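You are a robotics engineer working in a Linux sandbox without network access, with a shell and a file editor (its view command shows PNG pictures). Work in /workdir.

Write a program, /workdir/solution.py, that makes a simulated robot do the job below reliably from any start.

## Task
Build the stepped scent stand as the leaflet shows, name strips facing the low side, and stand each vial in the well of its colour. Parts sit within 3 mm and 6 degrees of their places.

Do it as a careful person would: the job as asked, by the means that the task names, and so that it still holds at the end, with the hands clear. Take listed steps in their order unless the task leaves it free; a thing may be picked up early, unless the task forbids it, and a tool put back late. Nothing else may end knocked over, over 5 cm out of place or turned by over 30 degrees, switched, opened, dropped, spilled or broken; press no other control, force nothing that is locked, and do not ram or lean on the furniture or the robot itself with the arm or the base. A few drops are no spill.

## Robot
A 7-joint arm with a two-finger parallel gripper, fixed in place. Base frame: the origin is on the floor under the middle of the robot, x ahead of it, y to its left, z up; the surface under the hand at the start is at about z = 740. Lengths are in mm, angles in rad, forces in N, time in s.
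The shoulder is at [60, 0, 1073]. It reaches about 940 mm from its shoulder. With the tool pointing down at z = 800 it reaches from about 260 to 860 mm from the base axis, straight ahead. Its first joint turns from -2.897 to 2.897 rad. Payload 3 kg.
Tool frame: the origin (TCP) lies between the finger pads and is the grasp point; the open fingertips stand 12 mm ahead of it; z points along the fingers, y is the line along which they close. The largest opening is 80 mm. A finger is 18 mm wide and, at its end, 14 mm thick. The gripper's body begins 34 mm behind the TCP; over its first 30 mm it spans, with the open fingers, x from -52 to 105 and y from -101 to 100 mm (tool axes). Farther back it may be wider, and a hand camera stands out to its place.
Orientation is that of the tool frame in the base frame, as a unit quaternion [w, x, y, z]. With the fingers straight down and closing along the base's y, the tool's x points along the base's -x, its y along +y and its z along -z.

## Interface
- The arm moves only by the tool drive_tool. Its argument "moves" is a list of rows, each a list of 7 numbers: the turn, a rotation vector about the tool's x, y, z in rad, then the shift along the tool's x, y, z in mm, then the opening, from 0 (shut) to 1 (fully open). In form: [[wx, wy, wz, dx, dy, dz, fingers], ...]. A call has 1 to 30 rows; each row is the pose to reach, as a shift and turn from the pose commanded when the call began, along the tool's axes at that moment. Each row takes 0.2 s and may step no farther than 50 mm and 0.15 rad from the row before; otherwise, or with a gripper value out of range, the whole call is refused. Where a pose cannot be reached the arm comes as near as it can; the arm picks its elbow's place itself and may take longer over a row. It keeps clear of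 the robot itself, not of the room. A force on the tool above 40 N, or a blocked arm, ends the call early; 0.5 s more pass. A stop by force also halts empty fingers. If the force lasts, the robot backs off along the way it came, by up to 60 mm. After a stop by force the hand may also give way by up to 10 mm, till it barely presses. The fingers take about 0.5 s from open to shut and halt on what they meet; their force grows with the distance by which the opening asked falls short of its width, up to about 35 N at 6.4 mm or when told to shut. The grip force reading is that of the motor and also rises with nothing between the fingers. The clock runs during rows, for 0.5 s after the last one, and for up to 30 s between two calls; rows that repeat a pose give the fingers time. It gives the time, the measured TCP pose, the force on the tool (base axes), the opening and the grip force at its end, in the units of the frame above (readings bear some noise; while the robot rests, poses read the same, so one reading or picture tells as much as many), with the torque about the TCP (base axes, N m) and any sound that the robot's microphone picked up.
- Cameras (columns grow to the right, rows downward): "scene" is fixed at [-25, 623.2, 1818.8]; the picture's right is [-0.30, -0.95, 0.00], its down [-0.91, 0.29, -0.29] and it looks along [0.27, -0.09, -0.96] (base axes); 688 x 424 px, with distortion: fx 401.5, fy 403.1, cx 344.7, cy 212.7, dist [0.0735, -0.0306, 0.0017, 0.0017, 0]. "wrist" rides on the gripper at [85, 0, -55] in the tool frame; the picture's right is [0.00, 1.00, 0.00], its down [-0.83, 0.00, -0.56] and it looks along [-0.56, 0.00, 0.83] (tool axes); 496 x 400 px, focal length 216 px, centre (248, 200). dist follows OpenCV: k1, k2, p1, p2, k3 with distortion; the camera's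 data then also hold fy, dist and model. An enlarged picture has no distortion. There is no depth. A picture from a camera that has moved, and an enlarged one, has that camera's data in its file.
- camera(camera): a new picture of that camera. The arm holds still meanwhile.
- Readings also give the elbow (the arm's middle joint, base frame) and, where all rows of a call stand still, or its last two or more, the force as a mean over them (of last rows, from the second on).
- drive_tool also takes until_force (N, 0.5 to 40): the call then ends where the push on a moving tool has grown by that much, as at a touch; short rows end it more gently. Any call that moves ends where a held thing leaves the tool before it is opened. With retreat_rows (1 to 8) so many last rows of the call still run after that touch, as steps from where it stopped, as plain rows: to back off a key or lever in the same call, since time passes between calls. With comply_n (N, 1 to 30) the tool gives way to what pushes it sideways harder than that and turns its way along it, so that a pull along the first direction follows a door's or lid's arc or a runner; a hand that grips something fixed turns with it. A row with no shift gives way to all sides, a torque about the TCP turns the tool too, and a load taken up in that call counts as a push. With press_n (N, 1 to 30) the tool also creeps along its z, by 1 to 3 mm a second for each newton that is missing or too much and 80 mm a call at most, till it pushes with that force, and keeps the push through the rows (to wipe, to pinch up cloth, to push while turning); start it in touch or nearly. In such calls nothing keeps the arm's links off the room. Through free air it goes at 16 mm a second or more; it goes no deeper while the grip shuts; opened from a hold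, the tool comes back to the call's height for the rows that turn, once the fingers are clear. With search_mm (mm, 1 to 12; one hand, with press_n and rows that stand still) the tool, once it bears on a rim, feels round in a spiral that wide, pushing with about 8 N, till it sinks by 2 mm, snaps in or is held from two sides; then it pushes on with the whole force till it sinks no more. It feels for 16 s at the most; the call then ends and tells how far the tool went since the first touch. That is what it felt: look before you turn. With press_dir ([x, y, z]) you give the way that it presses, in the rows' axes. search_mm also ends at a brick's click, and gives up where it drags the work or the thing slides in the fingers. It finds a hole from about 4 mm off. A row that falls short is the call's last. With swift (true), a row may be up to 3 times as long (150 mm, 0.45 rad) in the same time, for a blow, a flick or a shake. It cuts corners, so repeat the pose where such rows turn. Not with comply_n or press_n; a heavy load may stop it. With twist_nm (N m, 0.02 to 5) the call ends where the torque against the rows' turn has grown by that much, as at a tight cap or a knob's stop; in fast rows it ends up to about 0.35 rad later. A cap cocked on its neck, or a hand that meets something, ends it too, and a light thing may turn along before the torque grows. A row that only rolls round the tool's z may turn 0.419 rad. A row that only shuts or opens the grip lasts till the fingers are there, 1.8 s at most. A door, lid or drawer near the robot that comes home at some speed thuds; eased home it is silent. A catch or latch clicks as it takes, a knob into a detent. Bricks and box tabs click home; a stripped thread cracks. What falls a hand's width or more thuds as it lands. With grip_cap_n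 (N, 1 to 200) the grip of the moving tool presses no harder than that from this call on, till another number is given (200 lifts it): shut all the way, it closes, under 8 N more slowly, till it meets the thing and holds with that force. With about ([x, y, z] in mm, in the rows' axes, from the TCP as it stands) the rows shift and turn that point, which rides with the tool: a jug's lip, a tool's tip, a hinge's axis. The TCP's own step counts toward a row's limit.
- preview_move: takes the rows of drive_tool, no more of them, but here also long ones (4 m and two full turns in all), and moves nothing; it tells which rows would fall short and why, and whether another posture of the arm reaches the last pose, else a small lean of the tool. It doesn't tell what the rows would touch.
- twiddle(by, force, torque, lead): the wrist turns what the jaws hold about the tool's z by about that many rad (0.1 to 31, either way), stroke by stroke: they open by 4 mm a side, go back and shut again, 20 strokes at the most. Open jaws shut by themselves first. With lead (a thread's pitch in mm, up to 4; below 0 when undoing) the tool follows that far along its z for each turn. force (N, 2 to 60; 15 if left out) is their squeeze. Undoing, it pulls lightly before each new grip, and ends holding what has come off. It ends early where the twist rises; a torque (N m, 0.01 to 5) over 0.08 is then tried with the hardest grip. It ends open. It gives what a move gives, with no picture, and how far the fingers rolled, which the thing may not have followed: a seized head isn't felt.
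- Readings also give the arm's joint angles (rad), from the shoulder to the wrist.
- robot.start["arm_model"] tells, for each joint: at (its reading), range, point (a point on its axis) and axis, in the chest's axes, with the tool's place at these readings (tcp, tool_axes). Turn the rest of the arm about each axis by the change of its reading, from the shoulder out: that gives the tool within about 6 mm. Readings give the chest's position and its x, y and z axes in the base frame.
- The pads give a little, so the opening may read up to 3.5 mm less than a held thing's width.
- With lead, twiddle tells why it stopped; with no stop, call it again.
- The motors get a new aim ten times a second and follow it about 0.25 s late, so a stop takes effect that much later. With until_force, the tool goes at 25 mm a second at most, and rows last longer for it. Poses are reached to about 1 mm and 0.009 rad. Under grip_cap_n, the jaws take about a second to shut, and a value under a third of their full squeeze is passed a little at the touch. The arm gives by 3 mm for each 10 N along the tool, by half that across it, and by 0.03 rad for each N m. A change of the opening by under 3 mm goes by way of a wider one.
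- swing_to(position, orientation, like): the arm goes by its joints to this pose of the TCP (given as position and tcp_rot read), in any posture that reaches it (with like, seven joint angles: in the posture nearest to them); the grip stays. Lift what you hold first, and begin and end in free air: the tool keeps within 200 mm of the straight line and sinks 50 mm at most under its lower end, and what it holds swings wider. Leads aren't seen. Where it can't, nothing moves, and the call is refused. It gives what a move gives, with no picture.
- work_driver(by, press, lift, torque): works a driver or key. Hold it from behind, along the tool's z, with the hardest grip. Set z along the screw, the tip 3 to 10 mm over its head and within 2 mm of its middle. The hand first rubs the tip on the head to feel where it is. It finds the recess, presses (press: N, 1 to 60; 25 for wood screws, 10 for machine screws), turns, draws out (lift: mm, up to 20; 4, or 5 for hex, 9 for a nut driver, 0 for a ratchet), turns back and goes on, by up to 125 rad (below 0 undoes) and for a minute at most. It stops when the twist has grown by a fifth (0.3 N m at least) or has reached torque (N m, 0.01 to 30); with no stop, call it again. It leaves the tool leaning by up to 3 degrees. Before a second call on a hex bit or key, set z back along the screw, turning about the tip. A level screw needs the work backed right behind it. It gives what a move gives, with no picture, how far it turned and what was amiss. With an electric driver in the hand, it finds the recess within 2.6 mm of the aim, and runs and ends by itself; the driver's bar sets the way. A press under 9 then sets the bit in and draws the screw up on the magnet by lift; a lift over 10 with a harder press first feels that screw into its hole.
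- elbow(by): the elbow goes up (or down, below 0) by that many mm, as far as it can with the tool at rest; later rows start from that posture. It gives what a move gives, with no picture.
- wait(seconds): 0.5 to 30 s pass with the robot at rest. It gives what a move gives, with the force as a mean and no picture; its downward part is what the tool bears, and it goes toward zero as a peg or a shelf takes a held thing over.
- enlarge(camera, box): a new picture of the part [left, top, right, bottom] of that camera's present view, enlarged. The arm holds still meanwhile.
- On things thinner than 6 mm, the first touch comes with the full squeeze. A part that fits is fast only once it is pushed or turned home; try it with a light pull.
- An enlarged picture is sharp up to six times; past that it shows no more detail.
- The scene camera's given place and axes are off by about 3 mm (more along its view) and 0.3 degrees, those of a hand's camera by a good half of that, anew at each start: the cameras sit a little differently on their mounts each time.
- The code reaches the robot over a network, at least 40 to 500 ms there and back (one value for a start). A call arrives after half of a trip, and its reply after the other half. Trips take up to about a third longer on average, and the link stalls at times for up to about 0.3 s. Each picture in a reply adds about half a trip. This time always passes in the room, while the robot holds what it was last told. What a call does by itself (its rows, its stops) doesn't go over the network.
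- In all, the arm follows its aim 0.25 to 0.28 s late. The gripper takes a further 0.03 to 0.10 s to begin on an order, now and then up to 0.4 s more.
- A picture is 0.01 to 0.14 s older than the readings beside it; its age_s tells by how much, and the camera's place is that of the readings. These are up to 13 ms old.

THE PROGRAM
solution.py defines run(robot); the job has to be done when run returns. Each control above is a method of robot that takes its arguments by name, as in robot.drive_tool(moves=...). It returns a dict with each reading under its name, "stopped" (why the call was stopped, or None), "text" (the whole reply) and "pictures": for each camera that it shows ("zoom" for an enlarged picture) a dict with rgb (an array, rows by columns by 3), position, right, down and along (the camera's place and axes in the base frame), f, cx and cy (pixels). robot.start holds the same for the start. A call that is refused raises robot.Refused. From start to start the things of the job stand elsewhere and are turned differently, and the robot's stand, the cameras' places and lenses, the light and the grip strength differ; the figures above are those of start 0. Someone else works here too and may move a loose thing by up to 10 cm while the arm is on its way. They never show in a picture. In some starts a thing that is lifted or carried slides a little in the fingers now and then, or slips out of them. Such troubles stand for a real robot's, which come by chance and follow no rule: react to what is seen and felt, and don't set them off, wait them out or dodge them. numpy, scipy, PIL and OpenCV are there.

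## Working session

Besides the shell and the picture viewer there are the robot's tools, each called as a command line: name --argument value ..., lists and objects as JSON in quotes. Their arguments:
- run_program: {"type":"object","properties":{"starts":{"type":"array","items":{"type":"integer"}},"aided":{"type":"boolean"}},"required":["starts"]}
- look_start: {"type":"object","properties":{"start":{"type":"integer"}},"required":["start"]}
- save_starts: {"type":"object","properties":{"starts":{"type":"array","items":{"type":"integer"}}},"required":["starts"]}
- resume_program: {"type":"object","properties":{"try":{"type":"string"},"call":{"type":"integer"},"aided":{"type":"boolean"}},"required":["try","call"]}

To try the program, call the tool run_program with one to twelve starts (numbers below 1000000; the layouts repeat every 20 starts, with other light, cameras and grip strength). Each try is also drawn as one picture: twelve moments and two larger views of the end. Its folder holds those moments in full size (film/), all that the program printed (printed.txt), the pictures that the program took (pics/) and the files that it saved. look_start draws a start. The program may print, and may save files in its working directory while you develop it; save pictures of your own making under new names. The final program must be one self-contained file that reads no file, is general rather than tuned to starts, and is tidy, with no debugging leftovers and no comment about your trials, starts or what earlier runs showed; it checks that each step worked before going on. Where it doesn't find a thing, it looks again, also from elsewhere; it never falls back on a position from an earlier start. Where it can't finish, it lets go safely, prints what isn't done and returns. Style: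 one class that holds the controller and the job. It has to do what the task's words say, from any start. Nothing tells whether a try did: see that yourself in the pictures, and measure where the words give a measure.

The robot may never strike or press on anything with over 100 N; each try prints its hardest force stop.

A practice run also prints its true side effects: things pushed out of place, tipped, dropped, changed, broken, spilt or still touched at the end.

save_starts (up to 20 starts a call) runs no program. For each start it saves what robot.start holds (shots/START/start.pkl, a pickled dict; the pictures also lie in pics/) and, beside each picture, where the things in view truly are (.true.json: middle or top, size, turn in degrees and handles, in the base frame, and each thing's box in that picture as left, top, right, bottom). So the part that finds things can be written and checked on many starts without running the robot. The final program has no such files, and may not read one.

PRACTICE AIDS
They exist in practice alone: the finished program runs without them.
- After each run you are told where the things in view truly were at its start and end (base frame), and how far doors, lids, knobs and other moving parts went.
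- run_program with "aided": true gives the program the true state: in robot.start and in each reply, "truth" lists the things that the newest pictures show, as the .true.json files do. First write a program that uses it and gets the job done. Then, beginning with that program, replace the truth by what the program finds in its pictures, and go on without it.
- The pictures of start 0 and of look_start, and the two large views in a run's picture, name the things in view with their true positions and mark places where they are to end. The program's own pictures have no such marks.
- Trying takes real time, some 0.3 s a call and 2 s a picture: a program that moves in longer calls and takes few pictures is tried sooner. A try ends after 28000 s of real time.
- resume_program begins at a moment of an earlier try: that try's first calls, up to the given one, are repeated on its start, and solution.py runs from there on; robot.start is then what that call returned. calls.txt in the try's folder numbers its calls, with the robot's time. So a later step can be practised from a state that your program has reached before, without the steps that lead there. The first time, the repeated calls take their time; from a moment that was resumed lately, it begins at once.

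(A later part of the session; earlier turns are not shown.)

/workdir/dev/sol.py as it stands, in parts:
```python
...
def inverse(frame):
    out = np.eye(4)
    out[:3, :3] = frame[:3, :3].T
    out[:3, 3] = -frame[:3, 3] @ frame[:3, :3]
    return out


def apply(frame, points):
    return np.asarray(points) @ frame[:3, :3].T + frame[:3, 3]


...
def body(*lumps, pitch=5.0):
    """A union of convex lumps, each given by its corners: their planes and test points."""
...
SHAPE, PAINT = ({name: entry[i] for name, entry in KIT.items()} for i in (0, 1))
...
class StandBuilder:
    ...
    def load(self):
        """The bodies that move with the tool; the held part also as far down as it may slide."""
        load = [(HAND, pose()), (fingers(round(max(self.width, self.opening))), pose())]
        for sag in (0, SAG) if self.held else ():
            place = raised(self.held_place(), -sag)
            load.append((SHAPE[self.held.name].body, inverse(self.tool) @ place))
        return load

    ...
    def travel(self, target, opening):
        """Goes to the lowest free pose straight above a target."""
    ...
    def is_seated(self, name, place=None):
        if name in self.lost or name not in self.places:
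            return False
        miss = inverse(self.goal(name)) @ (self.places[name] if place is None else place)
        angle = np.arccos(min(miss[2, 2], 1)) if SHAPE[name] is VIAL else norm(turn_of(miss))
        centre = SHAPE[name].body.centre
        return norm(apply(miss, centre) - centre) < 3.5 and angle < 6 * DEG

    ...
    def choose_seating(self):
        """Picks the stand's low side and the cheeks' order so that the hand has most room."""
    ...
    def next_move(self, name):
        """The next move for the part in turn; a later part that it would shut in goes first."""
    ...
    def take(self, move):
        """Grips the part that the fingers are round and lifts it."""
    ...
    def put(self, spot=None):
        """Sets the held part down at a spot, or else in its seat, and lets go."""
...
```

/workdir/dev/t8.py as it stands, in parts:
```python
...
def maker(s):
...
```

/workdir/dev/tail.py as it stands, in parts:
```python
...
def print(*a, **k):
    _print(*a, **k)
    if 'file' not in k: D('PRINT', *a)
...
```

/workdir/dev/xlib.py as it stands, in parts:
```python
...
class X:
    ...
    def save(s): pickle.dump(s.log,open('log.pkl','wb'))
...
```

run_program --starts '[325,329,1089,1061,1149]'

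```text
start 325: the program ran to its end; ended at 636 s after 386 calls; force stops 0; side effects: none; picture: runs/044_start325/film.png
truly, at the start (base frame, mm): slotted base middle [602.0, 417.0, 751.0], turned 145.0 degrees; stepped cheek middle [776.0, 307.0, 799.0], turned -27.0 degrees; stepped cheek middle [833.0, 278.0, 799.0], turned -27.0 degrees; base note shelf middle [356.0, 554.0, 748.0], turned -124.0 degrees; brown scent vial middle [543.0, 210.0, 772.0], turned -117.0 degrees; red scent vial middle [584.0, 94.0, 772.0], turned -81.0 degrees; black scent vial middle [655.0, 112.0, 772.0], turned 159.0 degrees; heart note shelf middle [276.0, 675.0, 748.0], turned -109.0 degrees; pink scent vial middle [842.0, 141.0, 772.0], turned -171.0 degrees; purple scent vial middle [497.0, 320.0, 772.0], turned -54.0 degrees; blue scent vial middle [659.0, 172.0, 772.0], turned -155.0 degrees; top note shelf middle [431.0, 504.0, 748.0], turned 42.0 degrees; yellow scent vial middle [916.0, 242.0, 772.0], turned 165.0 degrees; orange scent vial middle [447.0, 367.0, 772.0], turned -124.0 degrees; green scent vial middle [606.0, 203.0, 772.0], turned 86.0 degrees; votive middle [133.0, 713.0, 754.0], turned -45.0 degrees
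truly, at the end (base frame, mm): slotted base middle [602.0, 417.0, 751.0], turned 145.0 degrees; stepped cheek middle [678.0, 365.0, 805.0], turned -35.0 degrees; stepped cheek middle [527.0, 470.0, 805.0], turned -35.0 degrees; base note shelf middle [574.0, 377.0, 784.0], turned -35.0 degrees; brown scent vial middle [531.0, 407.0, 813.0], turned 120.0 degrees; red scent vial middle [574.0, 377.0, 813.0], turned 170.0 degrees; black scent vial middle [617.0, 347.0, 813.0], turned 49.0 degrees; heart note shelf middle [603.0, 417.0, 818.0], turned -35.0 degrees; pink scent vial middle [560.0, 447.0, 847.0], turned -115.0 degrees; purple scent vial middle [603.0, 417.0, 847.0], turned 122.0 degrees; blue scent vial middle [646.0, 388.0, 847.0], turned 81.0 degrees; top note shelf middle [632.0, 459.0, 852.0], turned -35.0 degrees; yellow scent vial middle [589.0, 489.0, 881.0], turned 86.0 degrees; orange scent vial middle [632.0, 459.0, 881.0], turned -129.0 degrees; green scent vial middle [674.0, 429.0, 881.0], turned 111.0 degrees; leaflet middle [736.0, 684.0, 873.0], turned -51.0 degrees
The stand is built and filled.

start 329: the program ran to its end; ended at 743 s after 446 calls; force stops 0; side effects: none; picture: runs/044_start329/film.png
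truly, at the start (base frame, mm): slotted base middle [710.0, 393.0, 751.0], turned 44.0 degrees; stepped cheek middle [799.0, 270.0, 799.0], turned -35.0 degrees; stepped cheek middle [852.0, 233.0, 799.0], turned -35.0 degrees; base note shelf middle [481.0, 561.0, 748.0], turned 57.0 degrees; brown scent vial middle [703.0, 129.0, 772.0], turned -171.0 degrees; red scent vial middle [843.0, 78.0, 772.0], turned -59.0 degrees; black scent vial middle [633.0, 143.0, 772.0], turned 120.0 degrees; heart note shelf middle [395.0, 679.0, 748.0], turned -112.0 degrees; pink scent vial middle [575.0, 188.0, 772.0], turned 10.0 degrees; purple scent vial middle [922.0, 163.0, 772.0], turned 116.0 degrees; blue scent vial middle [716.0, 60.0, 772.0], turned 37.0 degrees; top note shelf middle [573.0, 504.0, 748.0], turned -136.0 degrees; yellow scent vial middle [542.0, 347.0, 772.0], turned 164.0 degrees; orange scent vial middle [767.0, 103.0, 772.0], turned -4.0 degrees; green scent vial middle [584.0, 245.0, 772.0], turned 23.0 degrees
truly, at the end (base frame, mm): slotted base middle [710.0, 393.0, 751.0], turned 44.0 degrees; stepped cheek middle [644.0, 329.0, 805.0], turned -136.0 degrees; stepped cheek middle [777.0, 457.0, 805.0], turned -136.0 degrees; base note shelf middle [676.0, 428.0, 784.0], turned -136.0 degrees; brown scent vial middle [714.0, 464.0, 813.0], turned 128.0 degrees; red scent vial middle [676.0, 428.0, 813.0], turned -105.0 degrees; black scent vial middle [639.0, 392.0, 813.0], turned 73.0 degrees; heart note shelf middle [711.0, 393.0, 818.0], turned -136.0 degrees; pink scent vial middle [747.0, 430.0, 847.0], turned 114.0 degrees; purple scent vial middle [710.0, 394.0, 847.0], turned 56.0 degrees; blue scent vial middle [673.0, 358.0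, 847.0], turned 171.0 degrees; top note shelf middle [745.0, 357.0, 852.0], turned -136.0 degrees; yellow scent vial middle [783.0, 394.0, 881.0], turned 163.0 degrees; orange scent vial middle [746.0, 357.0, 881.0], turned 10.0 degrees; green scent vial middle [708.0, 321.0, 881.0], turned 22.0 degrees; leaflet middle [814.0, 662.0, 873.0], turned -43.0 degrees
The stand is built and filled.

start 1089: the program ran to its end; ended at 869 s after 491 calls; force stops 0; side effects: none; picture: runs/044_start1089/film.png
truly, at the start (base frame, mm): slotted base middle [710.0, 393.0, 751.0], turned 44.0 degrees; stepped cheek middle [799.0, 270.0, 799.0], turned -35.0 degrees; stepped cheek middle [852.0, 233.0, 799.0], turned -35.0 degrees; base note shelf middle [481.0, 561.0, 748.0], turned 57.0 degrees; brown scent vial middle [703.0, 129.0, 772.0], turned -171.0 degrees; red scent vial middle [843.0, 78.0, 772.0], turned -59.0 degrees; black scent vial middle [633.0, 143.0, 772.0], turned 120.0 degrees; heart note shelf middle [395.0, 679.0, 748.0], turned -112.0 degrees; pink scent vial middle [575.0, 188.0, 772.0], turned 10.0 degrees; purple scent vial middle [922.0, 163.0, 772.0], turned 116.0 degrees; blue scent vial middle [716.0, 60.0, 772.0], turned 37.0 degrees; top note shelf middle [573.0, 504.0, 748.0], turned -136.0 degrees; yellow scent vial middle [542.0, 347.0, 772.0], turned 164.0 degrees; orange scent vial middle [767.0, 103.0, 772.0], turned -4.0 degrees; green scent vial middle [584.0, 245.0, 772.0], turned 23.0 degrees
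truly, at the end (base frame, mm): slotted base middle [710.0, 393.0, 751.0], turned 44.0 degrees; stepped cheek middle [644.0, 329.0, 805.0], turned -136.0 degrees; stepped cheek middle [776.0, 457.0, 805.0], turned -136.0 degrees; base note shelf middle [676.0, 429.0, 784.0], turned -136.0 degrees; brown scent vial middle [714.0, 465.0, 813.0], turned 128.0 degrees; red scent vial middle [677.0, 428.0, 813.0], turned -105.0 degrees; black scent vial middle [639.0, 393.0, 813.0], turned -90.0 degrees; heart note shelf middle [710.0, 393.0, 818.0], turned -136.0 degrees; pink scent vial middle [747.0, 430.0, 847.0], turned 113.0 degrees; purple scent vial middle [710.0, 394.0, 847.0], turned 55.0 degrees; blue scent vial middle [673.0, 357.0, 847.0], turned 171.0 degrees; top note shelf middle [746.0, 357.0, 852.0], turned -136.0 degrees; yellow scent vial middle [783.0, 393.0, 881.0], turned -31.0 degrees; orange scent vial middle [746.0, 357.0, 881.0], turned 11.0 degrees; green scent vial middle [709.0, 321.0, 881.0], turned 20.0 degrees; cheek rack middle [826.0, 251.0, 749.0], turned -35.0 degrees
At the second cheek: the second cheek does not go in.
At the second cheek: the hand has no room to set the second cheek down.
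At the second cheek: the hand has no room to set the second cheek down.
At the heart note shelf: not seen where it was: heart note shelf.
The stand is built and filled.

start 1061: the program ran to its end; ended at 629 s after 398 calls; force stops 0; side effects: none; picture: runs/044_start1061/film.png
truly, at the start (base frame, mm): slotted base middle [638.0, 276.0, 751.0], turned -49.0 degrees; stepped cheek middle [840.0, 160.0, 799.0], turned -29.0 degrees; stepped cheek middle [896.0, 129.0, 799.0], turned -29.0 degrees; base note shelf middle [429.0, 444.0, 748.0], turned 41.0 degrees; brown scent vial middle [748.0, -44.0, 772.0], turned 59.0 degrees; red scent vial middle [510.0, 156.0, 772.0], turned -129.0 degrees; black scent vial middle [804.0, -77.0, 772.0], turned -29.0 degrees; heart note shelf middle [357.0, 567.0, 748.0], turned -142.0 degrees; pink scent vial middle [747.0, 22.0, 772.0], turned 117.0 degrees; purple scent vial middle [687.0, 5.0, 772.0], turned 40.0 degrees; blue scent vial middle [831.0, -26.0, 772.0], turned -5.0 degrees; top note shelf middle [482.0, 375.0, 748.0], turned 39.0 degrees; yellow scent vial middle [802.0, 314.0, 772.0], turned 107.0 degrees; orange scent vial middle [615.0, 75.0, 772.0], turned -82.0 degrees; green scent vial middle [448.0, 213.0, 772.0], turned 162.0 degrees
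truly, at the end (base frame, mm): slotted base middle [638.0, 276.0, 751.0], turned -49.0 degrees; stepped cheek middle [578.0, 346.0, 805.0], turned 131.0 degrees; stepped cheek middle [698.0, 206.0, 805.0], turned 131.0 degrees; base note shelf middle [676.0, 308.0, 784.0], turned 131.0 degrees; brown scent vial middle [710.0, 269.0, 813.0], turned 69.0 degrees; red scent vial middle [675.0, 308.0, 813.0], turned 1.0 degrees; black scent vial middle [642.0, 347.0, 813.0], turned -169.0 degrees; heart note shelf middle [638.0, 276.0, 818.0], turned 131.0 degrees; pink scent vial middle [672.0, 236.0, 847.0], turned 158.0 degrees; purple scent vial middle [638.0, 277.0, 847.0], turned 81.0 degrees; blue scent vial middle [605.0, 316.0, 847.0], turned 36.0 degrees; top note shelf middle [600.0, 244.0, 852.0], turned 131.0 degrees; yellow scent vial middle [634.0, 205.0, 881.0], turned 103.0 degrees; orange scent vial middle [601.0, 244.0, 881.0], turned -100.0 degrees; green scent vial middle [567.0, 283.0, 881.0], turned 157.0 degrees; leaflet middle [798.0, 541.0, 873.0], turned -43.0 degrees
The stand is built and filled.

start 1149: the program ran to its end; ended at 830 s after 482 calls; force stops 0; side effects: none; picture: runs/044_start1149/film.png
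truly, at the start (base frame, mm): slotted base middle [710.0, 393.0, 751.0], turned 44.0 degrees; stepped cheek middle [799.0, 270.0, 799.0], turned -35.0 degrees; stepped cheek middle [852.0, 233.0, 799.0], turned -35.0 degrees; base note shelf middle [481.0, 561.0, 748.0], turned 57.0 degrees; brown scent vial middle [703.0, 129.0, 772.0], turned -171.0 degrees; red scent vial middle [843.0, 78.0, 772.0], turned -59.0 degrees; black scent vial middle [633.0, 143.0, 772.0], turned 120.0 degrees; heart note shelf middle [395.0, 679.0, 748.0], turned -112.0 degrees; pink scent vial middle [575.0, 188.0, 772.0], turned 10.0 degrees; purple scent vial middle [922.0, 163.0, 772.0], turned 116.0 degrees; blue scent vial middle [716.0, 60.0, 772.0], turned 37.0 degrees; top note shelf middle [573.0, 504.0, 748.0], turned -136.0 degrees; yellow scent vial middle [542.0, 347.0, 772.0], turned 164.0 degrees; orange scent vial middle [767.0, 103.0, 772.0], turned -4.0 degrees; green scent vial middle [584.0, 245.0, 772.0], turned 23.0 degrees
truly, at the end (base frame, mm): slotted base middle [710.0, 392.0, 751.0], turned 44.0 degrees; stepped cheek middle [643.0, 329.0, 805.0], turned -136.0 degrees; stepped cheek middle [777.0, 455.0, 805.0], turned -136.0 degrees; base note shelf middle [676.0, 428.0, 784.0], turned -136.0 degrees; brown scent vial middle [714.0, 463.0, 813.0], turned 128.0 degrees; red scent vial middle [676.0, 428.0, 813.0], turned -105.0 degrees; black scent vial middle [638.0, 393.0, 813.0], turned 73.0 degrees; heart note shelf middle [710.0, 393.0, 818.0], turned -136.0 degrees; pink scent vial middle [747.0, 429.0, 847.0], turned 128.0 degrees; purple scent vial middle [709.0, 393.0, 847.0], turned 54.0 degrees; blue scent vial middle [672.0, 357.0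, 847.0], turned 171.0 degrees; top note shelf middle [745.0, 356.0, 852.0], turned -137.0 degrees; yellow scent vial middle [783.0, 392.0, 881.0], turned 163.0 degrees; orange scent vial middle [745.0, 356.0, 881.0], turned 10.0 degrees; green scent vial middle [707.0, 321.0, 881.0], turned 21.0 degrees; cheek rack middle [825.0, 251.0, 749.0], turned -35.0 degrees
At the first cheek: the first cheek does not go in.
At the first cheek: the first cheek does not go in.
The stand is built and filled.
```

run_program --starts '[330,331,332,333,334,335,336,337,338,339]'

```text
start 330: the program ran to its end; ended at 664 s after 401 calls; force stops 0; side effects: none; picture: runs/045_start330/film.png
truly, at the start (base frame, mm): slotted base middle [324.0, 427.0, 751.0], turned 120.0 degrees; stepped cheek middle [590.0, 416.0, 799.0], turned -43.0 degrees; stepped cheek middle [637.0, 372.0, 799.0], turned -43.0 degrees; base note shelf middle [212.0, 690.0, 748.0], turned 48.0 degrees; brown scent vial middle [588.0, 163.0, 772.0], turned 34.0 degrees; red scent vial middle [542.0, 617.0, 772.0], turned 144.0 degrees; black scent vial middle [423.0, 267.0, 772.0], turned 172.0 degrees; heart note shelf middle [205.0, 830.0, 748.0], turned -138.0 degrees; pink scent vial middle [462.0, 609.0, 772.0], turned -43.0 degrees; purple scent vial middle [521.0, 442.0, 772.0], turned -36.0 degrees; blue scent vial middle [553.0, 203.0, 772.0], turned 107.0 degrees; top note shelf middle [251.0, 619.0, 748.0], turned 48.0 degrees; yellow scent vial middle [711.0, 352.0, 772.0], turned -95.0 degrees; orange scent vial middle [425.0, 201.0, 772.0], turned 156.0 degrees; green scent vial middle [507.0, 332.0, 772.0], turned 115.0 degrees
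truly, at the end (base frame, mm): slotted base middle [324.0, 427.0, 751.0], turned 120.0 degrees; stepped cheek middle [370.0, 348.0, 805.0], turned 120.0 degrees; stepped cheek middle [277.0, 507.0, 805.0], turned 121.0 degrees; base note shelf middle [366.0, 453.0, 784.0], turned 120.0 degrees; brown scent vial middle [392.0, 408.0, 813.0], turned 65.0 degrees; red scent vial middle [366.0, 452.0, 813.0], turned -50.0 degrees; black scent vial middle [339.0, 498.0, 813.0], turned -157.0 degrees; heart note shelf middle [324.0, 428.0, 818.0], turned 120.0 degrees; pink scent vial middle [350.0, 383.0, 847.0], turned -72.0 degrees; purple scent vial middle [324.0, 428.0, 847.0], turned -51.0 degrees; blue scent vial middle [298.0, 473.0, 847.0], turned 136.0 degrees; top note shelf middle [281.0, 402.0, 852.0], turned 120.0 degrees; yellow scent vial middle [307.0, 358.0, 881.0], turned -65.0 degrees; orange scent vial middle [281.0, 403.0, 881.0], turned -174.0 degrees; green scent vial middle [255.0, 447.0, 881.0], turned 145.0 degrees
The stand is built and filled.

start 331: the program ran to its end; ended at 661 s after 404 calls; force stops 0; side effects: none; picture: runs/045_start331/film.png
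truly, at the start (base frame, mm): slotted base middle [593.0, 394.0, 751.0], turned -67.0 degrees; stepped cheek middle [722.0, 241.0, 799.0], turned -54.0 degrees; stepped cheek middle [760.0, 189.0, 799.0], turned -54.0 degrees; base note shelf middle [391.0, 577.0, 748.0], turned 45.0 degrees; brown scent vial middle [455.0, 235.0, 772.0], turned 168.0 degrees; red scent vial middle [411.0, 287.0, 772.0], turned 114.0 degrees; black scent vial middle [720.0, 48.0, 772.0], turned -42.0 degrees; heart note shelf middle [288.0, 619.0, 748.0], turned -118.0 degrees; pink scent vial middle [845.0, 176.0, 772.0], turned -80.0 degrees; purple scent vial middle [608.0, 62.0, 772.0], turned -92.0 degrees; blue scent vial middle [513.0, 146.0, 772.0], turned 112.0 degrees; top note shelf middle [366.0, 440.0, 748.0], turned 40.0 degrees; yellow scent vial middle [441.0, 169.0, 772.0], turned -114.0 degrees; orange scent vial middle [555.0, 178.0, 772.0], turned -177.0 degrees; green scent vial middle [664.0, -26.0, 772.0], turned 128.0 degrees; votive middle [98.0, 677.0, 754.0], turned -45.0 degrees
truly, at the end (base frame, mm): slotted base middle [593.0, 394.0, 751.0], turned -67.0 degrees; stepped cheek middle [557.0, 478.0, 805.0], turned -67.0 degrees; stepped cheek middle [629.0, 309.0, 805.0], turned -67.0 degrees; base note shelf middle [548.0, 374.0, 784.0], turned -67.0 degrees; brown scent vial middle [528.0, 422.0, 813.0], turned -4.0 degrees; red scent vial middle [548.0, 374.0, 813.0], turned -58.0 degrees; black scent vial middle [569.0, 327.0, 813.0], turned -19.0 degrees; heart note shelf middle [593.0, 394.0, 818.0], turned -67.0 degrees; pink scent vial middle [572.0, 442.0, 847.0], turned -71.0 degrees; purple scent vial middle [593.0, 394.0, 847.0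], turned 111.0 degrees; blue scent vial middle [613.0, 346.0, 847.0], turned -60.0 degrees; top note shelf middle [640.0, 413.0, 852.0], turned -67.0 degrees; yellow scent vial middle [619.0, 461.0, 881.0], turned -107.0 degrees; orange scent vial middle [640.0, 414.0, 881.0], turned -154.0 degrees; green scent vial middle [660.0, 366.0, 881.0], turned 165.0 degrees; leaflet middle [712.0, 665.0, 873.0], turned -47.0 degrees
The stand is built and filled.

start 332: the program ran to its end; ended at 712 s after 443 calls; force stops 0; side effects: none; picture: runs/045_start332/film.png
truly, at the start (base frame, mm): slotted base middle [402.0, 570.0, 751.0], turned 87.0 degrees; stepped cheek middle [582.0, 662.0, 799.0], turned 1.0 degrees; stepped cheek middle [646.0, 663.0, 799.0], turned 1.0 degrees; base note shelf middle [174.0, 544.0, 748.0], turned -97.0 degrees; brown scent vial middle [648.0, 421.0, 772.0], turned 85.0 degrees; red scent vial middle [654.0, 475.0, 772.0], turned -20.0 degrees; black scent vial middle [527.0, 464.0, 772.0], turned 96.0 degrees; heart note shelf middle [-4.0, 505.0, 748.0], turned 76.0 degrees; pink scent vial middle [520.0, 768.0, 772.0], turned 159.0 degrees; purple scent vial middle [384.0, 725.0, 772.0], turned 169.0 degrees; blue scent vial middle [640.0, 523.0, 772.0], turned -121.0 degrees; top note shelf middle [260.0, 565.0, 748.0], turned -94.0 degrees; yellow scent vial middle [426.0, 402.0, 772.0], turned -70.0 degrees; orange scent vial middle [764.0, 441.0, 772.0], turned -11.0 degrees; green scent vial middle [331.0, 420.0, 772.0], turned 17.0 degrees
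truly, at the end (base frame, mm): slotted base middle [402.0, 570.0, 751.0], turned 87.0 degrees; stepped cheek middle [397.0, 478.0, 805.0], turned -93.0 degrees; stepped cheek middle [407.0, 662.0, 805.0], turned -93.0 degrees; base note shelf middle [353.0, 573.0, 784.0], turned -93.0 degrees; brown scent vial middle [356.0, 625.0, 813.0], turned 52.0 degrees; red scent vial middle [353.0, 573.0, 813.0], turned -68.0 degrees; black scent vial middle [350.0, 521.0, 813.0], turned -28.0 degrees; heart note shelf middle [401.0, 571.0, 818.0], turned -93.0 degrees; pink scent vial middle [404.0, 623.0, 847.0], turned 141.0 degrees; purple scent vial middle [401.0, 571.0, 847.0], turned -104.0 degrees; blue scent vial middle [398.0, 519.0, 847.0], turned -5.0 degrees; top note shelf middle [452.0, 568.0, 852.0], turned -93.0 degrees; yellow scent vial middle [455.0, 620.0, 881.0], turned -104.0 degrees; orange scent vial middle [453.0, 568.0, 881.0], turned 0.0 degrees; green scent vial middle [449.0, 516.0, 881.0], turned -15.0 degrees; leaflet middle [329.0, 920.0, 873.0], turned -2.0 degrees
truly, parts that move: gift box right lid wing turns from 90 (shut) to 0 (open) degrees: 0 at the start, 0 to 0 on the way, 0 at the end
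The stand is built and filled.

start 333: the program ran to its end; ended at 1261 s after 623 calls; force stops 0; side effects: so heart shelf on the floor; picture: runs/045_start333/film.png
truly, at the start (base frame, mm): slotted base middle [655.0, 245.0, 751.0], turned -97.0 degrees; stepped cheek middle [734.0, 34.0, 799.0], turned -83.0 degrees; stepped cheek middle [742.0, -29.0, 799.0], turned -83.0 degrees; base note shelf middle [650.0, 510.0, 748.0], turned 9.0 degrees; brown scent vial middle [635.0, -95.0, 772.0], turned -118.0 degrees; red scent vial middle [614.0, 32.0, 772.0], turned -166.0 degrees; black scent vial middle [480.0, 258.0, 772.0], turned 164.0 degrees; heart note shelf middle [620.0, 603.0, 748.0], turned -2.0 degrees; pink scent vial middle [517.0, 315.0, 772.0], turned 83.0 degrees; purple scent vial middle [482.0, 117.0, 772.0], turned 155.0 degrees; blue scent vial middle [549.0, 1.0, 772.0], turned 6.0 degrees; top note shelf middle [604.0, 415.0, 748.0], turned 0.0 degrees; yellow scent vial middle [830.0, 120.0, 772.0], turned 0.0 degrees; orange scent vial middle [571.0, -84.0, 772.0], turned 46.0 degrees; green scent vial middle [495.0, 24.0, 772.0], turned 65.0 degrees
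truly, at the end (base frame, mm): slotted base middle [655.0, 245.0, 751.0], turned -97.0 degrees; stepped cheek middle [644.0, 154.0, 805.0], turned -97.0 degrees; stepped cheek middle [666.0, 337.0, 805.0], turned -97.0 degrees; base note shelf middle [606.0, 251.0, 784.0], turned -97.0 degrees; brown scent vial middle [635.0, -95.0, 772.0], turned -118.0 degrees; red scent vial middle [614.0, 32.0, 772.0], turned -166.0 degrees; black scent vial middle [480.0, 258.0, 772.0], turned 164.0 degrees; pink scent vial middle [517.0, 315.0, 772.0], turned 83.0 degrees; purple scent vial middle [482.0, 117.0, 772.0], turned 155.0 degrees; blue scent vial middle [549.0, 1.0, 772.0], turned 6.0 degrees; top note shelf middle [604.0, 414.0, 748.0], turned 0.0 degrees; yellow scent vial middle [830.0, 120.0, 772.0], turned 0.0 degrees; orange scent vial middle [571.0, -84.0, 772.0], turned 46.0 degrees; green scent vial middle [495.0, 24.0, 772.0], turned 65.0 degrees
At the first cheek: the first cheek slipped out.
At the heart note shelf: the heart note shelf slipped out.
At the heart note shelf: not found: heart note shelf.
At the heart note shelf: not found: heart note shelf.
At the heart note shelf: not found: heart note shelf.
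At the heart note shelf: not found: heart note shelf.
At the heart note shelf: not found: heart note shelf.
At the heart note shelf: not found: heart note shelf.
At the heart note shelf: not found: heart note shelf.
At the heart note shelf: not found: heart note shelf.
At the heart note shelf: not found: heart note shelf.
At the heart note shelf: not found: heart note shelf.
At the heart note shelf: not found: heart note shelf.
At the heart note shelf: not found: heart note shelf.
At the heart note shelf: not found: heart note shelf.
At the heart note shelf: not found: heart note shelf.
Not done: heart note shelf, top note shelf, green vial, orange vial, yellow vial, blue vial, purple vial, pink vial, black vial, red vial, brown vial.

start 334: the program ran to its end; ended at 635 s after 376 calls; force stops 0; side effects: none; picture: runs/045_start334/film.png
truly, at the start (base frame, mm): slotted base middle [379.0, 532.0, 751.0], turned -52.0 degrees; stepped cheek middle [556.0, 365.0, 799.0], turned -45.0 degrees; stepped cheek middle [601.0, 319.0, 799.0], turned -45.0 degrees; base note shelf middle [320.0, 748.0, 748.0], turned 38.0 degrees; brown scent vial middle [495.0, 380.0, 772.0], turned 34.0 degrees; red scent vial middle [474.0, 262.0, 772.0], turned -10.0 degrees; black scent vial middle [652.0, 265.0, 772.0], turned -53.0 degrees; heart note shelf middle [61.0, 735.0, 748.0], turned -131.0 degrees; pink scent vial middle [344.0, 302.0, 772.0], turned 118.0 degrees; purple scent vial middle [516.0, 178.0, 772.0], turned 3.0 degrees; blue scent vial middle [578.0, 167.0, 772.0], turned -172.0 degrees; top note shelf middle [223.0, 434.0, 748.0], turned 137.0 degrees; yellow scent vial middle [539.0, 454.0, 772.0], turned -125.0 degrees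; orange scent vial middle [607.0, 209.0, 772.0], turned -112.0 degrees; green scent vial middle [407.0, 330.0, 772.0], turned -91.0 degrees; cheek rack middle [579.0, 342.0, 749.0], turned -45.0 degrees
truly, at the end (base frame, mm): slotted base middle [379.0, 532.0, 751.0], turned -52.0 degrees; stepped cheek middle [436.0, 460.0, 805.0], turned 128.0 degrees; stepped cheek middle [322.0, 604.0, 805.0], turned 128.0 degrees; base note shelf middle [418.0, 563.0, 784.0], turned 128.0 degrees; brown scent vial middle [449.0, 522.0, 813.0], turned 73.0 degrees; red scent vial middle [417.0, 563.0, 813.0], turned 14.0 degrees; black scent vial middle [385.0, 603.0, 813.0], turned 135.0 degrees; heart note shelf middle [379.0, 532.0, 818.0], turned 128.0 degrees; pink scent vial middle [412.0, 492.0, 847.0], turned 112.0 degrees; purple scent vial middle [380.0, 533.0, 847.0], turned 27.0 degrees; blue scent vial middle [348.0, 573.0, 847.0], turned -148.0 degrees; top note shelf middle [340.0, 501.0, 852.0], turned 129.0 degrees; yellow scent vial middle [373.0, 461.0, 881.0], turned -116.0 degrees; orange scent vial middle [341.0, 502.0, 881.0], turned -73.0 degrees; green scent vial middle [307.0, 542.0, 881.0], turned -78.0 degrees; leaflet middle [631.0, 680.0, 873.0], turned -40.0 degrees
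The stand is built and filled.

start 335: the program ran to its end; ended at 684 s after 419 calls; force stops 0; side effects: none; picture: runs/045_start335/film.png
truly, at the start (base frame, mm): slotted base middle [543.0, 382.0, 751.0], turned -52.0 degrees; stepped cheek middle [782.0, 265.0, 799.0], turned -49.0 degrees; stepped cheek middle [824.0, 217.0, 799.0], turned -49.0 degrees; base note shelf middle [398.0, 596.0, 748.0], turned 46.0 degrees; brown scent vial middle [755.0, 397.0, 772.0], turned -171.0 degrees; red scent vial middle [447.0, 264.0, 772.0], turned 179.0 degrees; black scent vial middle [755.0, 100.0, 772.0], turned -56.0 degrees; heart note shelf middle [289.0, 620.0, 748.0], turned 48.0 degrees; pink scent vial middle [625.0, 85.0, 772.0], turned 142.0 degrees; purple scent vial middle [801.0, 112.0, 772.0], turned -127.0 degrees; blue scent vial middle [587.0, 109.0, 772.0], turned 109.0 degrees; top note shelf middle [392.0, 486.0, 748.0], turned 47.0 degrees; yellow scent vial middle [716.0, 309.0, 772.0], turned 110.0 degrees; orange scent vial middle [556.0, 155.0, 772.0], turned 138.0 degrees; green scent vial middle [497.0, 201.0, 772.0], turned -103.0 degrees; cheek rack middle [803.0, 241.0, 749.0], turned -49.0 degrees
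truly, at the end (base frame, mm): slotted base middle [543.0, 382.0, 751.0], turned -52.0 degrees; stepped cheek middle [487.0, 455.0, 805.0], turned -53.0 degrees; stepped cheek middle [599.0, 309.0, 805.0], turned -53.0 degrees; base note shelf middle [503.0, 351.0, 784.0], turned -53.0 degrees; brown scent vial middle [471.0, 393.0, 813.0], turned 164.0 degrees; red scent vial middle [504.0, 352.0, 813.0], turned 37.0 degrees; black scent vial middle [534.0, 310.0, 813.0], turned -34.0 degrees; heart note shelf middle [543.0, 382.0, 818.0], turned -53.0 degrees; pink scent vial middle [511.0, 422.0, 847.0], turned -16.0 degrees; purple scent vial middle [543.0, 381.0, 847.0], turned 75.0 degrees; blue scent vial middle [574.0, 340.0, 847.0], turned -48.0 degrees; top note shelf middle [583.0, 412.0, 852.0], turned -53.0 degrees; yellow scent vial middle [552.0, 454.0, 881.0], turned -48.0 degrees; orange scent vial middle [583.0, 412.0, 881.0], turned 161.0 degrees; green scent vial middle [614.0, 371.0, 881.0], turned -96.0 degrees; leaflet middle [767.0, 614.0, 873.0], turned -53.0 degrees
The stand is built and filled.

start 336: the program ran to its end; ended at 1123 s after 559 calls; force stops 0; side effects: none; picture: runs/045_start336/film.png
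truly, at the start (base frame, mm): slotted base middle [582.0, 394.0, 751.0], turned -47.0 degrees; stepped cheek middle [764.0, 341.0, 799.0], turned -41.0 degrees; stepped cheek middle [812.0, 299.0, 799.0], turned -41.0 degrees; base note shelf middle [345.0, 572.0, 748.0], turned 23.0 degrees; brown scent vial middle [851.0, 219.0, 772.0], turned -57.0 degrees; red scent vial middle [615.0, 137.0, 772.0], turned -6.0 degrees; black scent vial middle [664.0, 216.0, 772.0], turned -143.0 degrees; heart note shelf middle [250.0, 695.0, 748.0], turned 54.0 degrees; pink scent vial middle [717.0, 191.0, 772.0], turned -99.0 degrees; purple scent vial middle [685.0, 484.0, 772.0], turned -59.0 degrees; blue scent vial middle [443.0, 220.0, 772.0], turned -164.0 degrees; top note shelf middle [461.0, 526.0, 748.0], turned 49.0 degrees; yellow scent vial middle [673.0, 107.0, 772.0], turned 143.0 degrees; orange scent vial middle [741.0, 65.0, 772.0], turned 165.0 degrees; green scent vial middle [890.0, 242.0, 772.0], turned -129.0 degrees; votive middle [133.0, 713.0, 754.0], turned -45.0 degrees
truly, at the end (base frame, mm): slotted base middle [582.0, 394.0, 751.0], turned -47.0 degrees; stepped cheek middle [519.0, 461.0, 805.0], turned 133.0 degrees; stepped cheek middle [646.0, 328.0, 805.0], turned 133.0 degrees; base note shelf middle [619.0, 428.0, 784.0], turned 133.0 degrees; brown scent vial middle [655.0, 390.0, 813.0], turned 137.0 degrees; red scent vial middle [618.0, 428.0, 813.0], turned 57.0 degrees; black scent vial middle [583.0, 466.0, 813.0], turned 59.0 degrees; heart note shelf middle [583.0, 395.0, 818.0], turned 133.0 degrees; pink scent vial middle [618.0, 357.0, 847.0], turned -70.0 degrees; purple scent vial middle [583.0, 395.0, 847.0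], turned -15.0 degrees; blue scent vial middle [547.0, 433.0, 847.0], turned -150.0 degrees; top note shelf middle [546.0, 360.0, 852.0], turned 134.0 degrees; yellow scent vial middle [582.0, 323.0, 881.0], turned 156.0 degrees; orange scent vial middle [547.0, 361.0, 881.0], turned -151.0 degrees; green scent vial middle [510.0, 398.0, 881.0], turned 65.0 degrees; cheek rack middle [788.0, 320.0, 749.0], turned -41.0 degrees
At the second cheek: the second cheek does not go in.
At the second cheek: the second cheek does not go in.
At the second cheek: the second cheek does not go in.
At the second cheek: the second cheek does not go in.
At the black vial: the black vial slipped out.
At the red vial: the red vial slipped out.
The stand is built and filled.

start 337: the program ran to its end; ended at 678 s after 436 calls; force stops 0; side effects: none; picture: runs/045_start337/film.png
truly, at the start (base frame, mm): slotted base middle [549.0, 210.0, 751.0], turned 49.0 degrees; stepped cheek middle [791.0, 232.0, 799.0], turned -51.0 degrees; stepped cheek middle [831.0, 183.0, 799.0], turned -51.0 degrees; base note shelf middle [266.0, 539.0, 748.0], turned -132.0 degrees; brown scent vial middle [746.0, 30.0, 772.0], turned -157.0 degrees; red scent vial middle [810.0, 59.0, 772.0], turned 116.0 degrees; black scent vial middle [925.0, 150.0, 772.0], turned -34.0 degrees; heart note shelf middle [384.0, 402.0, 748.0], turned -17.0 degrees; pink scent vial middle [670.0, 117.0, 772.0], turned 177.0 degrees; purple scent vial middle [588.0, 416.0, 772.0], turned 82.0 degrees; blue scent vial middle [668.0, 27.0, 772.0], turned -101.0 degrees; top note shelf middle [687.0, 428.0, 748.0], turned 137.0 degrees; yellow scent vial middle [655.0, 335.0, 772.0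], turned 175.0 degrees; orange scent vial middle [818.0, -5.0, 772.0], turned -84.0 degrees; green scent vial middle [898.0, 105.0, 772.0], turned -78.0 degrees; votive middle [168.0, 607.0, 754.0], turned -45.0 degrees
truly, at the end (base frame, mm): slotted base middle [549.0, 210.0, 751.0], turned 49.0 degrees; stepped cheek middle [488.0, 141.0, 805.0], turned 49.0 degrees; stepped cheek middle [610.0, 279.0, 805.0], turned 49.0 degrees; base note shelf middle [586.0, 177.0, 784.0], turned 48.0 degrees; brown scent vial middle [551.0, 139.0, 813.0], turned -19.0 degrees; red scent vial middle [586.0, 178.0, 813.0], turned -105.0 degrees; black scent vial middle [621.0, 216.0, 813.0], turned 135.0 degrees; heart note shelf middle [549.0, 210.0, 818.0], turned 49.0 degrees; pink scent vial middle [516.0, 171.0, 847.0], turned 121.0 degrees; purple scent vial middle [550.0, 210.0, 847.0], turned -5.0 degrees; blue scent vial middle [584.0, 249.0, 847.0], turned -142.0 degrees; top note shelf middle [511.0, 243.0, 852.0], turned 48.0 degrees; yellow scent vial middle [477.0, 205.0, 881.0], turned 148.0 degrees; orange scent vial middle [512.0, 244.0, 881.0], turned -50.0 degrees; green scent vial middle [546.0, 283.0, 881.0], turned 135.0 degrees
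At the first cheek: the first cheek does not go in.
The stand is built and filled.

start 338: the program ran to its end; ended at 705 s after 403 calls; force stops 0; side effects: none; picture: runs/045_start338/film.png
truly, at the start (base frame, mm): slotted base middle [685.0, 448.0, 751.0], turned -40.0 degrees; stepped cheek middle [827.0, 350.0, 799.0], turned -47.0 degrees; stepped cheek middle [871.0, 303.0, 799.0], turned -47.0 degrees; base note shelf middle [332.0, 670.0, 748.0], turned 64.0 degrees; brown scent vial middle [673.0, 119.0, 772.0], turned -127.0 degrees; red scent vial middle [741.0, 254.0, 772.0], turned -137.0 degrees; black scent vial middle [625.0, 294.0, 772.0], turned 79.0 degrees; heart note shelf middle [535.0, 636.0, 748.0], turned 77.0 degrees; pink scent vial middle [754.0, 190.0, 772.0], turned -135.0 degrees; purple scent vial middle [548.0, 351.0, 772.0], turned 33.0 degrees; blue scent vial middle [675.0, 193.0, 772.0], turned 2.0 degrees; top note shelf middle [455.0, 330.0, 748.0], turned -57.0 degrees; yellow scent vial middle [808.0, 115.0, 772.0], turned -29.0 degrees; orange scent vial middle [572.0, 173.0, 772.0], turned -58.0 degrees; green scent vial middle [734.0, 32.0, 772.0], turned 106.0 degrees
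truly, at the end (base frame, mm): slotted base middle [685.0, 448.0, 751.0], turned -40.0 degrees; stepped cheek middle [614.0, 508.0, 805.0], turned -40.0 degrees; stepped cheek middle [755.0, 389.0, 805.0], turned -40.0 degrees; base note shelf middle [653.0, 411.0, 784.0], turned -40.0 degrees; brown scent vial middle [614.0, 445.0, 813.0], turned -107.0 degrees; red scent vial middle [653.0, 411.0, 813.0], turned -102.0 degrees; black scent vial middle [693.0, 378.0, 813.0], turned 115.0 degrees; heart note shelf middle [685.0, 449.0, 818.0], turned -40.0 degrees; pink scent vial middle [645.0, 482.0, 847.0], turned 65.0 degrees; purple scent vial middle [685.0, 449.0, 847.0], turned -142.0 degrees; blue scent vial middle [725.0, 416.0, 847.0], turned 37.0 degrees; top note shelf middle [717.0, 487.0, 852.0], turned -40.0 degrees; yellow scent vial middle [678.0, 521.0, 881.0], turned -9.0 degrees; orange scent vial middle [717.0, 488.0, 881.0], turned -67.0 degrees; green scent vial middle [757.0, 455.0, 881.0], turned 140.0 degrees; cheek rack middle [849.0, 326.0, 749.0], turned -47.0 degrees
At the heart note shelf: not seen where it was: heart note shelf.
The stand is built and filled.

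start 339: the program ran to its end; ended at 722 s after 421 calls; force stops 0; side effects: none; picture: runs/045_start339/film.png
truly, at the start (base frame, mm): slotted base middle [693.0, 345.0, 751.0], turned -134.0 degrees; stepped cheek middle [787.0, 215.0, 799.0], turned -56.0 degrees; stepped cheek middle [823.0, 162.0, 799.0], turned -56.0 degrees; base note shelf middle [488.0, 484.0, 748.0], turned 57.0 degrees; brown scent vial middle [872.0, 326.0, 772.0], turned -26.0 degrees; red scent vial middle [882.0, 108.0, 772.0], turned 177.0 degrees; black scent vial middle [703.0, 84.0, 772.0], turned 164.0 degrees; heart note shelf middle [479.0, 664.0, 748.0], turned 52.0 degrees; pink scent vial middle [564.0, 169.0, 772.0], turned -6.0 degrees; purple scent vial middle [786.0, 25.0, 772.0], turned -118.0 degrees; blue scent vial middle [947.0, 79.0, 772.0], turned 52.0 degrees; top note shelf middle [572.0, 430.0, 748.0], turned 38.0 degrees; yellow scent vial middle [726.0, -2.0, 772.0], turned 30.0 degrees; orange scent vial middle [811.0, -45.0, 772.0], turned 79.0 degrees; green scent vial middle [666.0, 134.0, 772.0], turned 109.0 degrees; votive middle [239.0, 607.0, 754.0], turned -45.0 degrees
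truly, at the end (base frame, mm): slotted base middle [693.0, 345.0, 751.0], turned -134.0 degrees; stepped cheek middle [756.0, 411.0, 805.0], turned 46.0 degrees; stepped cheek middle [629.0, 279.0, 805.0], turned 46.0 degrees; base note shelf middle [728.0, 311.0, 784.0], turned 46.0 degrees; brown scent vial middle [692.0, 274.0, 813.0], turned 95.0 degrees; red scent vial middle [727.0, 311.0, 813.0], turned -48.0 degrees; black scent vial middle [764.0, 348.0, 813.0], turned -74.0 degrees; heart note shelf middle [693.0, 345.0, 818.0], turned 46.0 degrees; pink scent vial middle [657.0, 307.0, 847.0], turned -65.0 degrees; purple scent vial middle [693.0, 344.0, 847.0], turned -162.0 degrees; blue scent vial middle [729.0, 383.0, 847.0], turned 173.0 degrees; top note shelf middle [657.0, 380.0, 852.0], turned 46.0 degrees; yellow scent vial middle [621.0, 343.0, 881.0], turned 61.0 degrees; orange scent vial middle [658.0, 380.0, 881.0], turned 110.0 degrees; green scent vial middle [694.0, 418.0, 881.0], turned 125.0 degrees; leaflet middle [942.0, 447.0, 873.0], turned -45.0 degrees
The stand is built and filled.
```

```bash
cd /workdir; python3 - <<'E'
import glob, os, json, numpy as np
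from PIL import Image
d='runs/045_start333'
calls=[l.split() for l in open(d+'/calls.txt') if 'camera' in l]
pics=sorted(glob.glob(d+'/pics/*_wrist.png'), key=lambda f:int(os.path.basename(f).split('_')[0]))[1:]
for k in range(34,52):
    print(k,calls[k][0],calls[k][1],np.round(json.load(open(pics[k][:-3]+'json'))['position']).astype(int),end='; ')
M=Image.new('RGB',(4*330,2*266))
for k,f in enumerate(pics[36:44]): M.paste(Image.open(f).resize((330,266)),(k%4*330,k//4*266))
M.save('view/c.png')
E
```

```text
34 109 200.0 [724 521 808]; 35 115 212.2 [598 176 934]; 36 117 217.2 [596 176 869]; 37 124 226.0 [597 177 844]; 38 127 231.1 [596 177 894]; 39 129 236.8 [655 600 912]; 40 133 241.8 [655 601 855]; 41 137 246.4 [655 601 824]; 42 143 261.9 [ 373  349 1025]; 43 145 264.4 [ 455  236 1024]; 44 147 266.7 [ 332  233 1025]; 45 150 278.7 [ 167  306 1083]; 46 152 281.2 [ 278  242 1083]; 47 154 283.8 [ 353  140 1083]; 48 156 286.3 [ 385   18 1085]; 49 158 288.8 [ 368 -108 1084]; 50 160 291.9 [ 593 -188 1107]; 51 162 294.8 [ 626  -13 1104]; 
```

View /workdir/view/c.png

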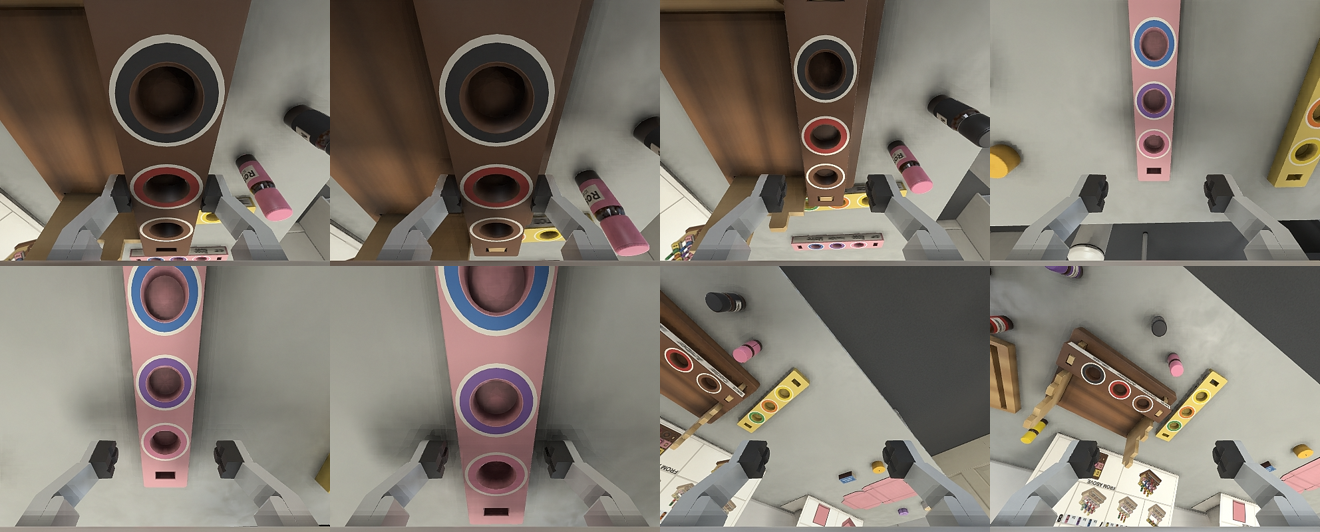

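```bash
cd /workdir; cat > dev/t43.py <<'E'
# carried paths: how far they stray toward the rim beyond their ends, and how high they go
from t8 import *
tot=[]
for s in range(int(sys.argv[1]),int(sys.argv[2])):
    B=maker(s);B.choose_seating();o=[];B.rise=B.right_elbow=lambda *a:None
    for name in list(B.seats):
        for _ in range(5):
            m=B.next_move(name)
            if not m.drags:
                B.places.pop(m.name);B.held=Record(name=m.name,pose=m.grasp.pose,width=m.grasp.width);B.tool=B.aim=m.take.tool;B.width=m.grasp.width;B.opening=0
                P=[];B.follow=P.extend;t=time.time();B.travel(m.put.tool,0);t=time.time()-t
                c=np.array([apply(p@inverse(m.grasp.pose),SHAPE[m.name].body.centre) for p in P]);out=(np.c_[c[:,:2],np.ones(len(c))]@B.table.rim.T).max(1)
                tot.append((out.max()-max(out[0],out[-1],-60),c[:,2].max()-740,t))
                if tot[-1][0]>12 or tot[-1][1]>260:o.append('%s out%.0f(%.0f) h%.0f'%(m.name[:6],out.max(),max(out[0],out[-1]),tot[-1][1]))
                B.held=None
            B.places[m.name]=m.goal
            if B.is_seated(name):break
        B.done.add(name)
    if o:print(s,'; '.join(o),flush=True)
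tot=np.array(tot);print('strays',(tot[:,0]>12).sum(),'of',len(tot),'mean h %.0f, max time %.1f'%(tot[:,1].mean(),tot[:,2].max()))
E
export OMP_NUM_THREADS=1; (python3 dev/t43.py 0 10 > /tmp/a.txt 2>&1 &  python3 dev/t43.py 10 20 > /tmp/b.txt 2>&1; wait); cat /tmp/a.txt /tmp/b.txt | cut -c1-170
```

```text
0 first  out-34(-86) h165; heart  out105(-22) h168
3 base n out29(-157) h154
5 yellow out10(-11) h195; pink v out19(-11) h197
7 second out29(-23) h165
9 purple out84(-11) h220; red vi out107(-11) h184; brown  out76(-53) h184
strays 9 of 143 mean h 185, max time 0.6
12 orange out14(-11) h232; blue v out58(-101) h197; pink v out30(-119) h217; black  out44(-64) h164; red vi out84(-62) h184; brown  out106(-11) h184
13 first  out12(-40) h165; base n out-40(-114) h134; heart  out57(-22) h168; purple out5(-11) h197
14 first  out-12(-82) h165
15 second out22(-108) h172; base n out-13(-112) h134; yellow out-32(-187) h191; purple out36(-11) h197
18 base n out78(-22) h134; red vi out21(-137) h164
19 first  out-25(-124) h172
strays 18 of 143 mean h 181, max time 0.3
```

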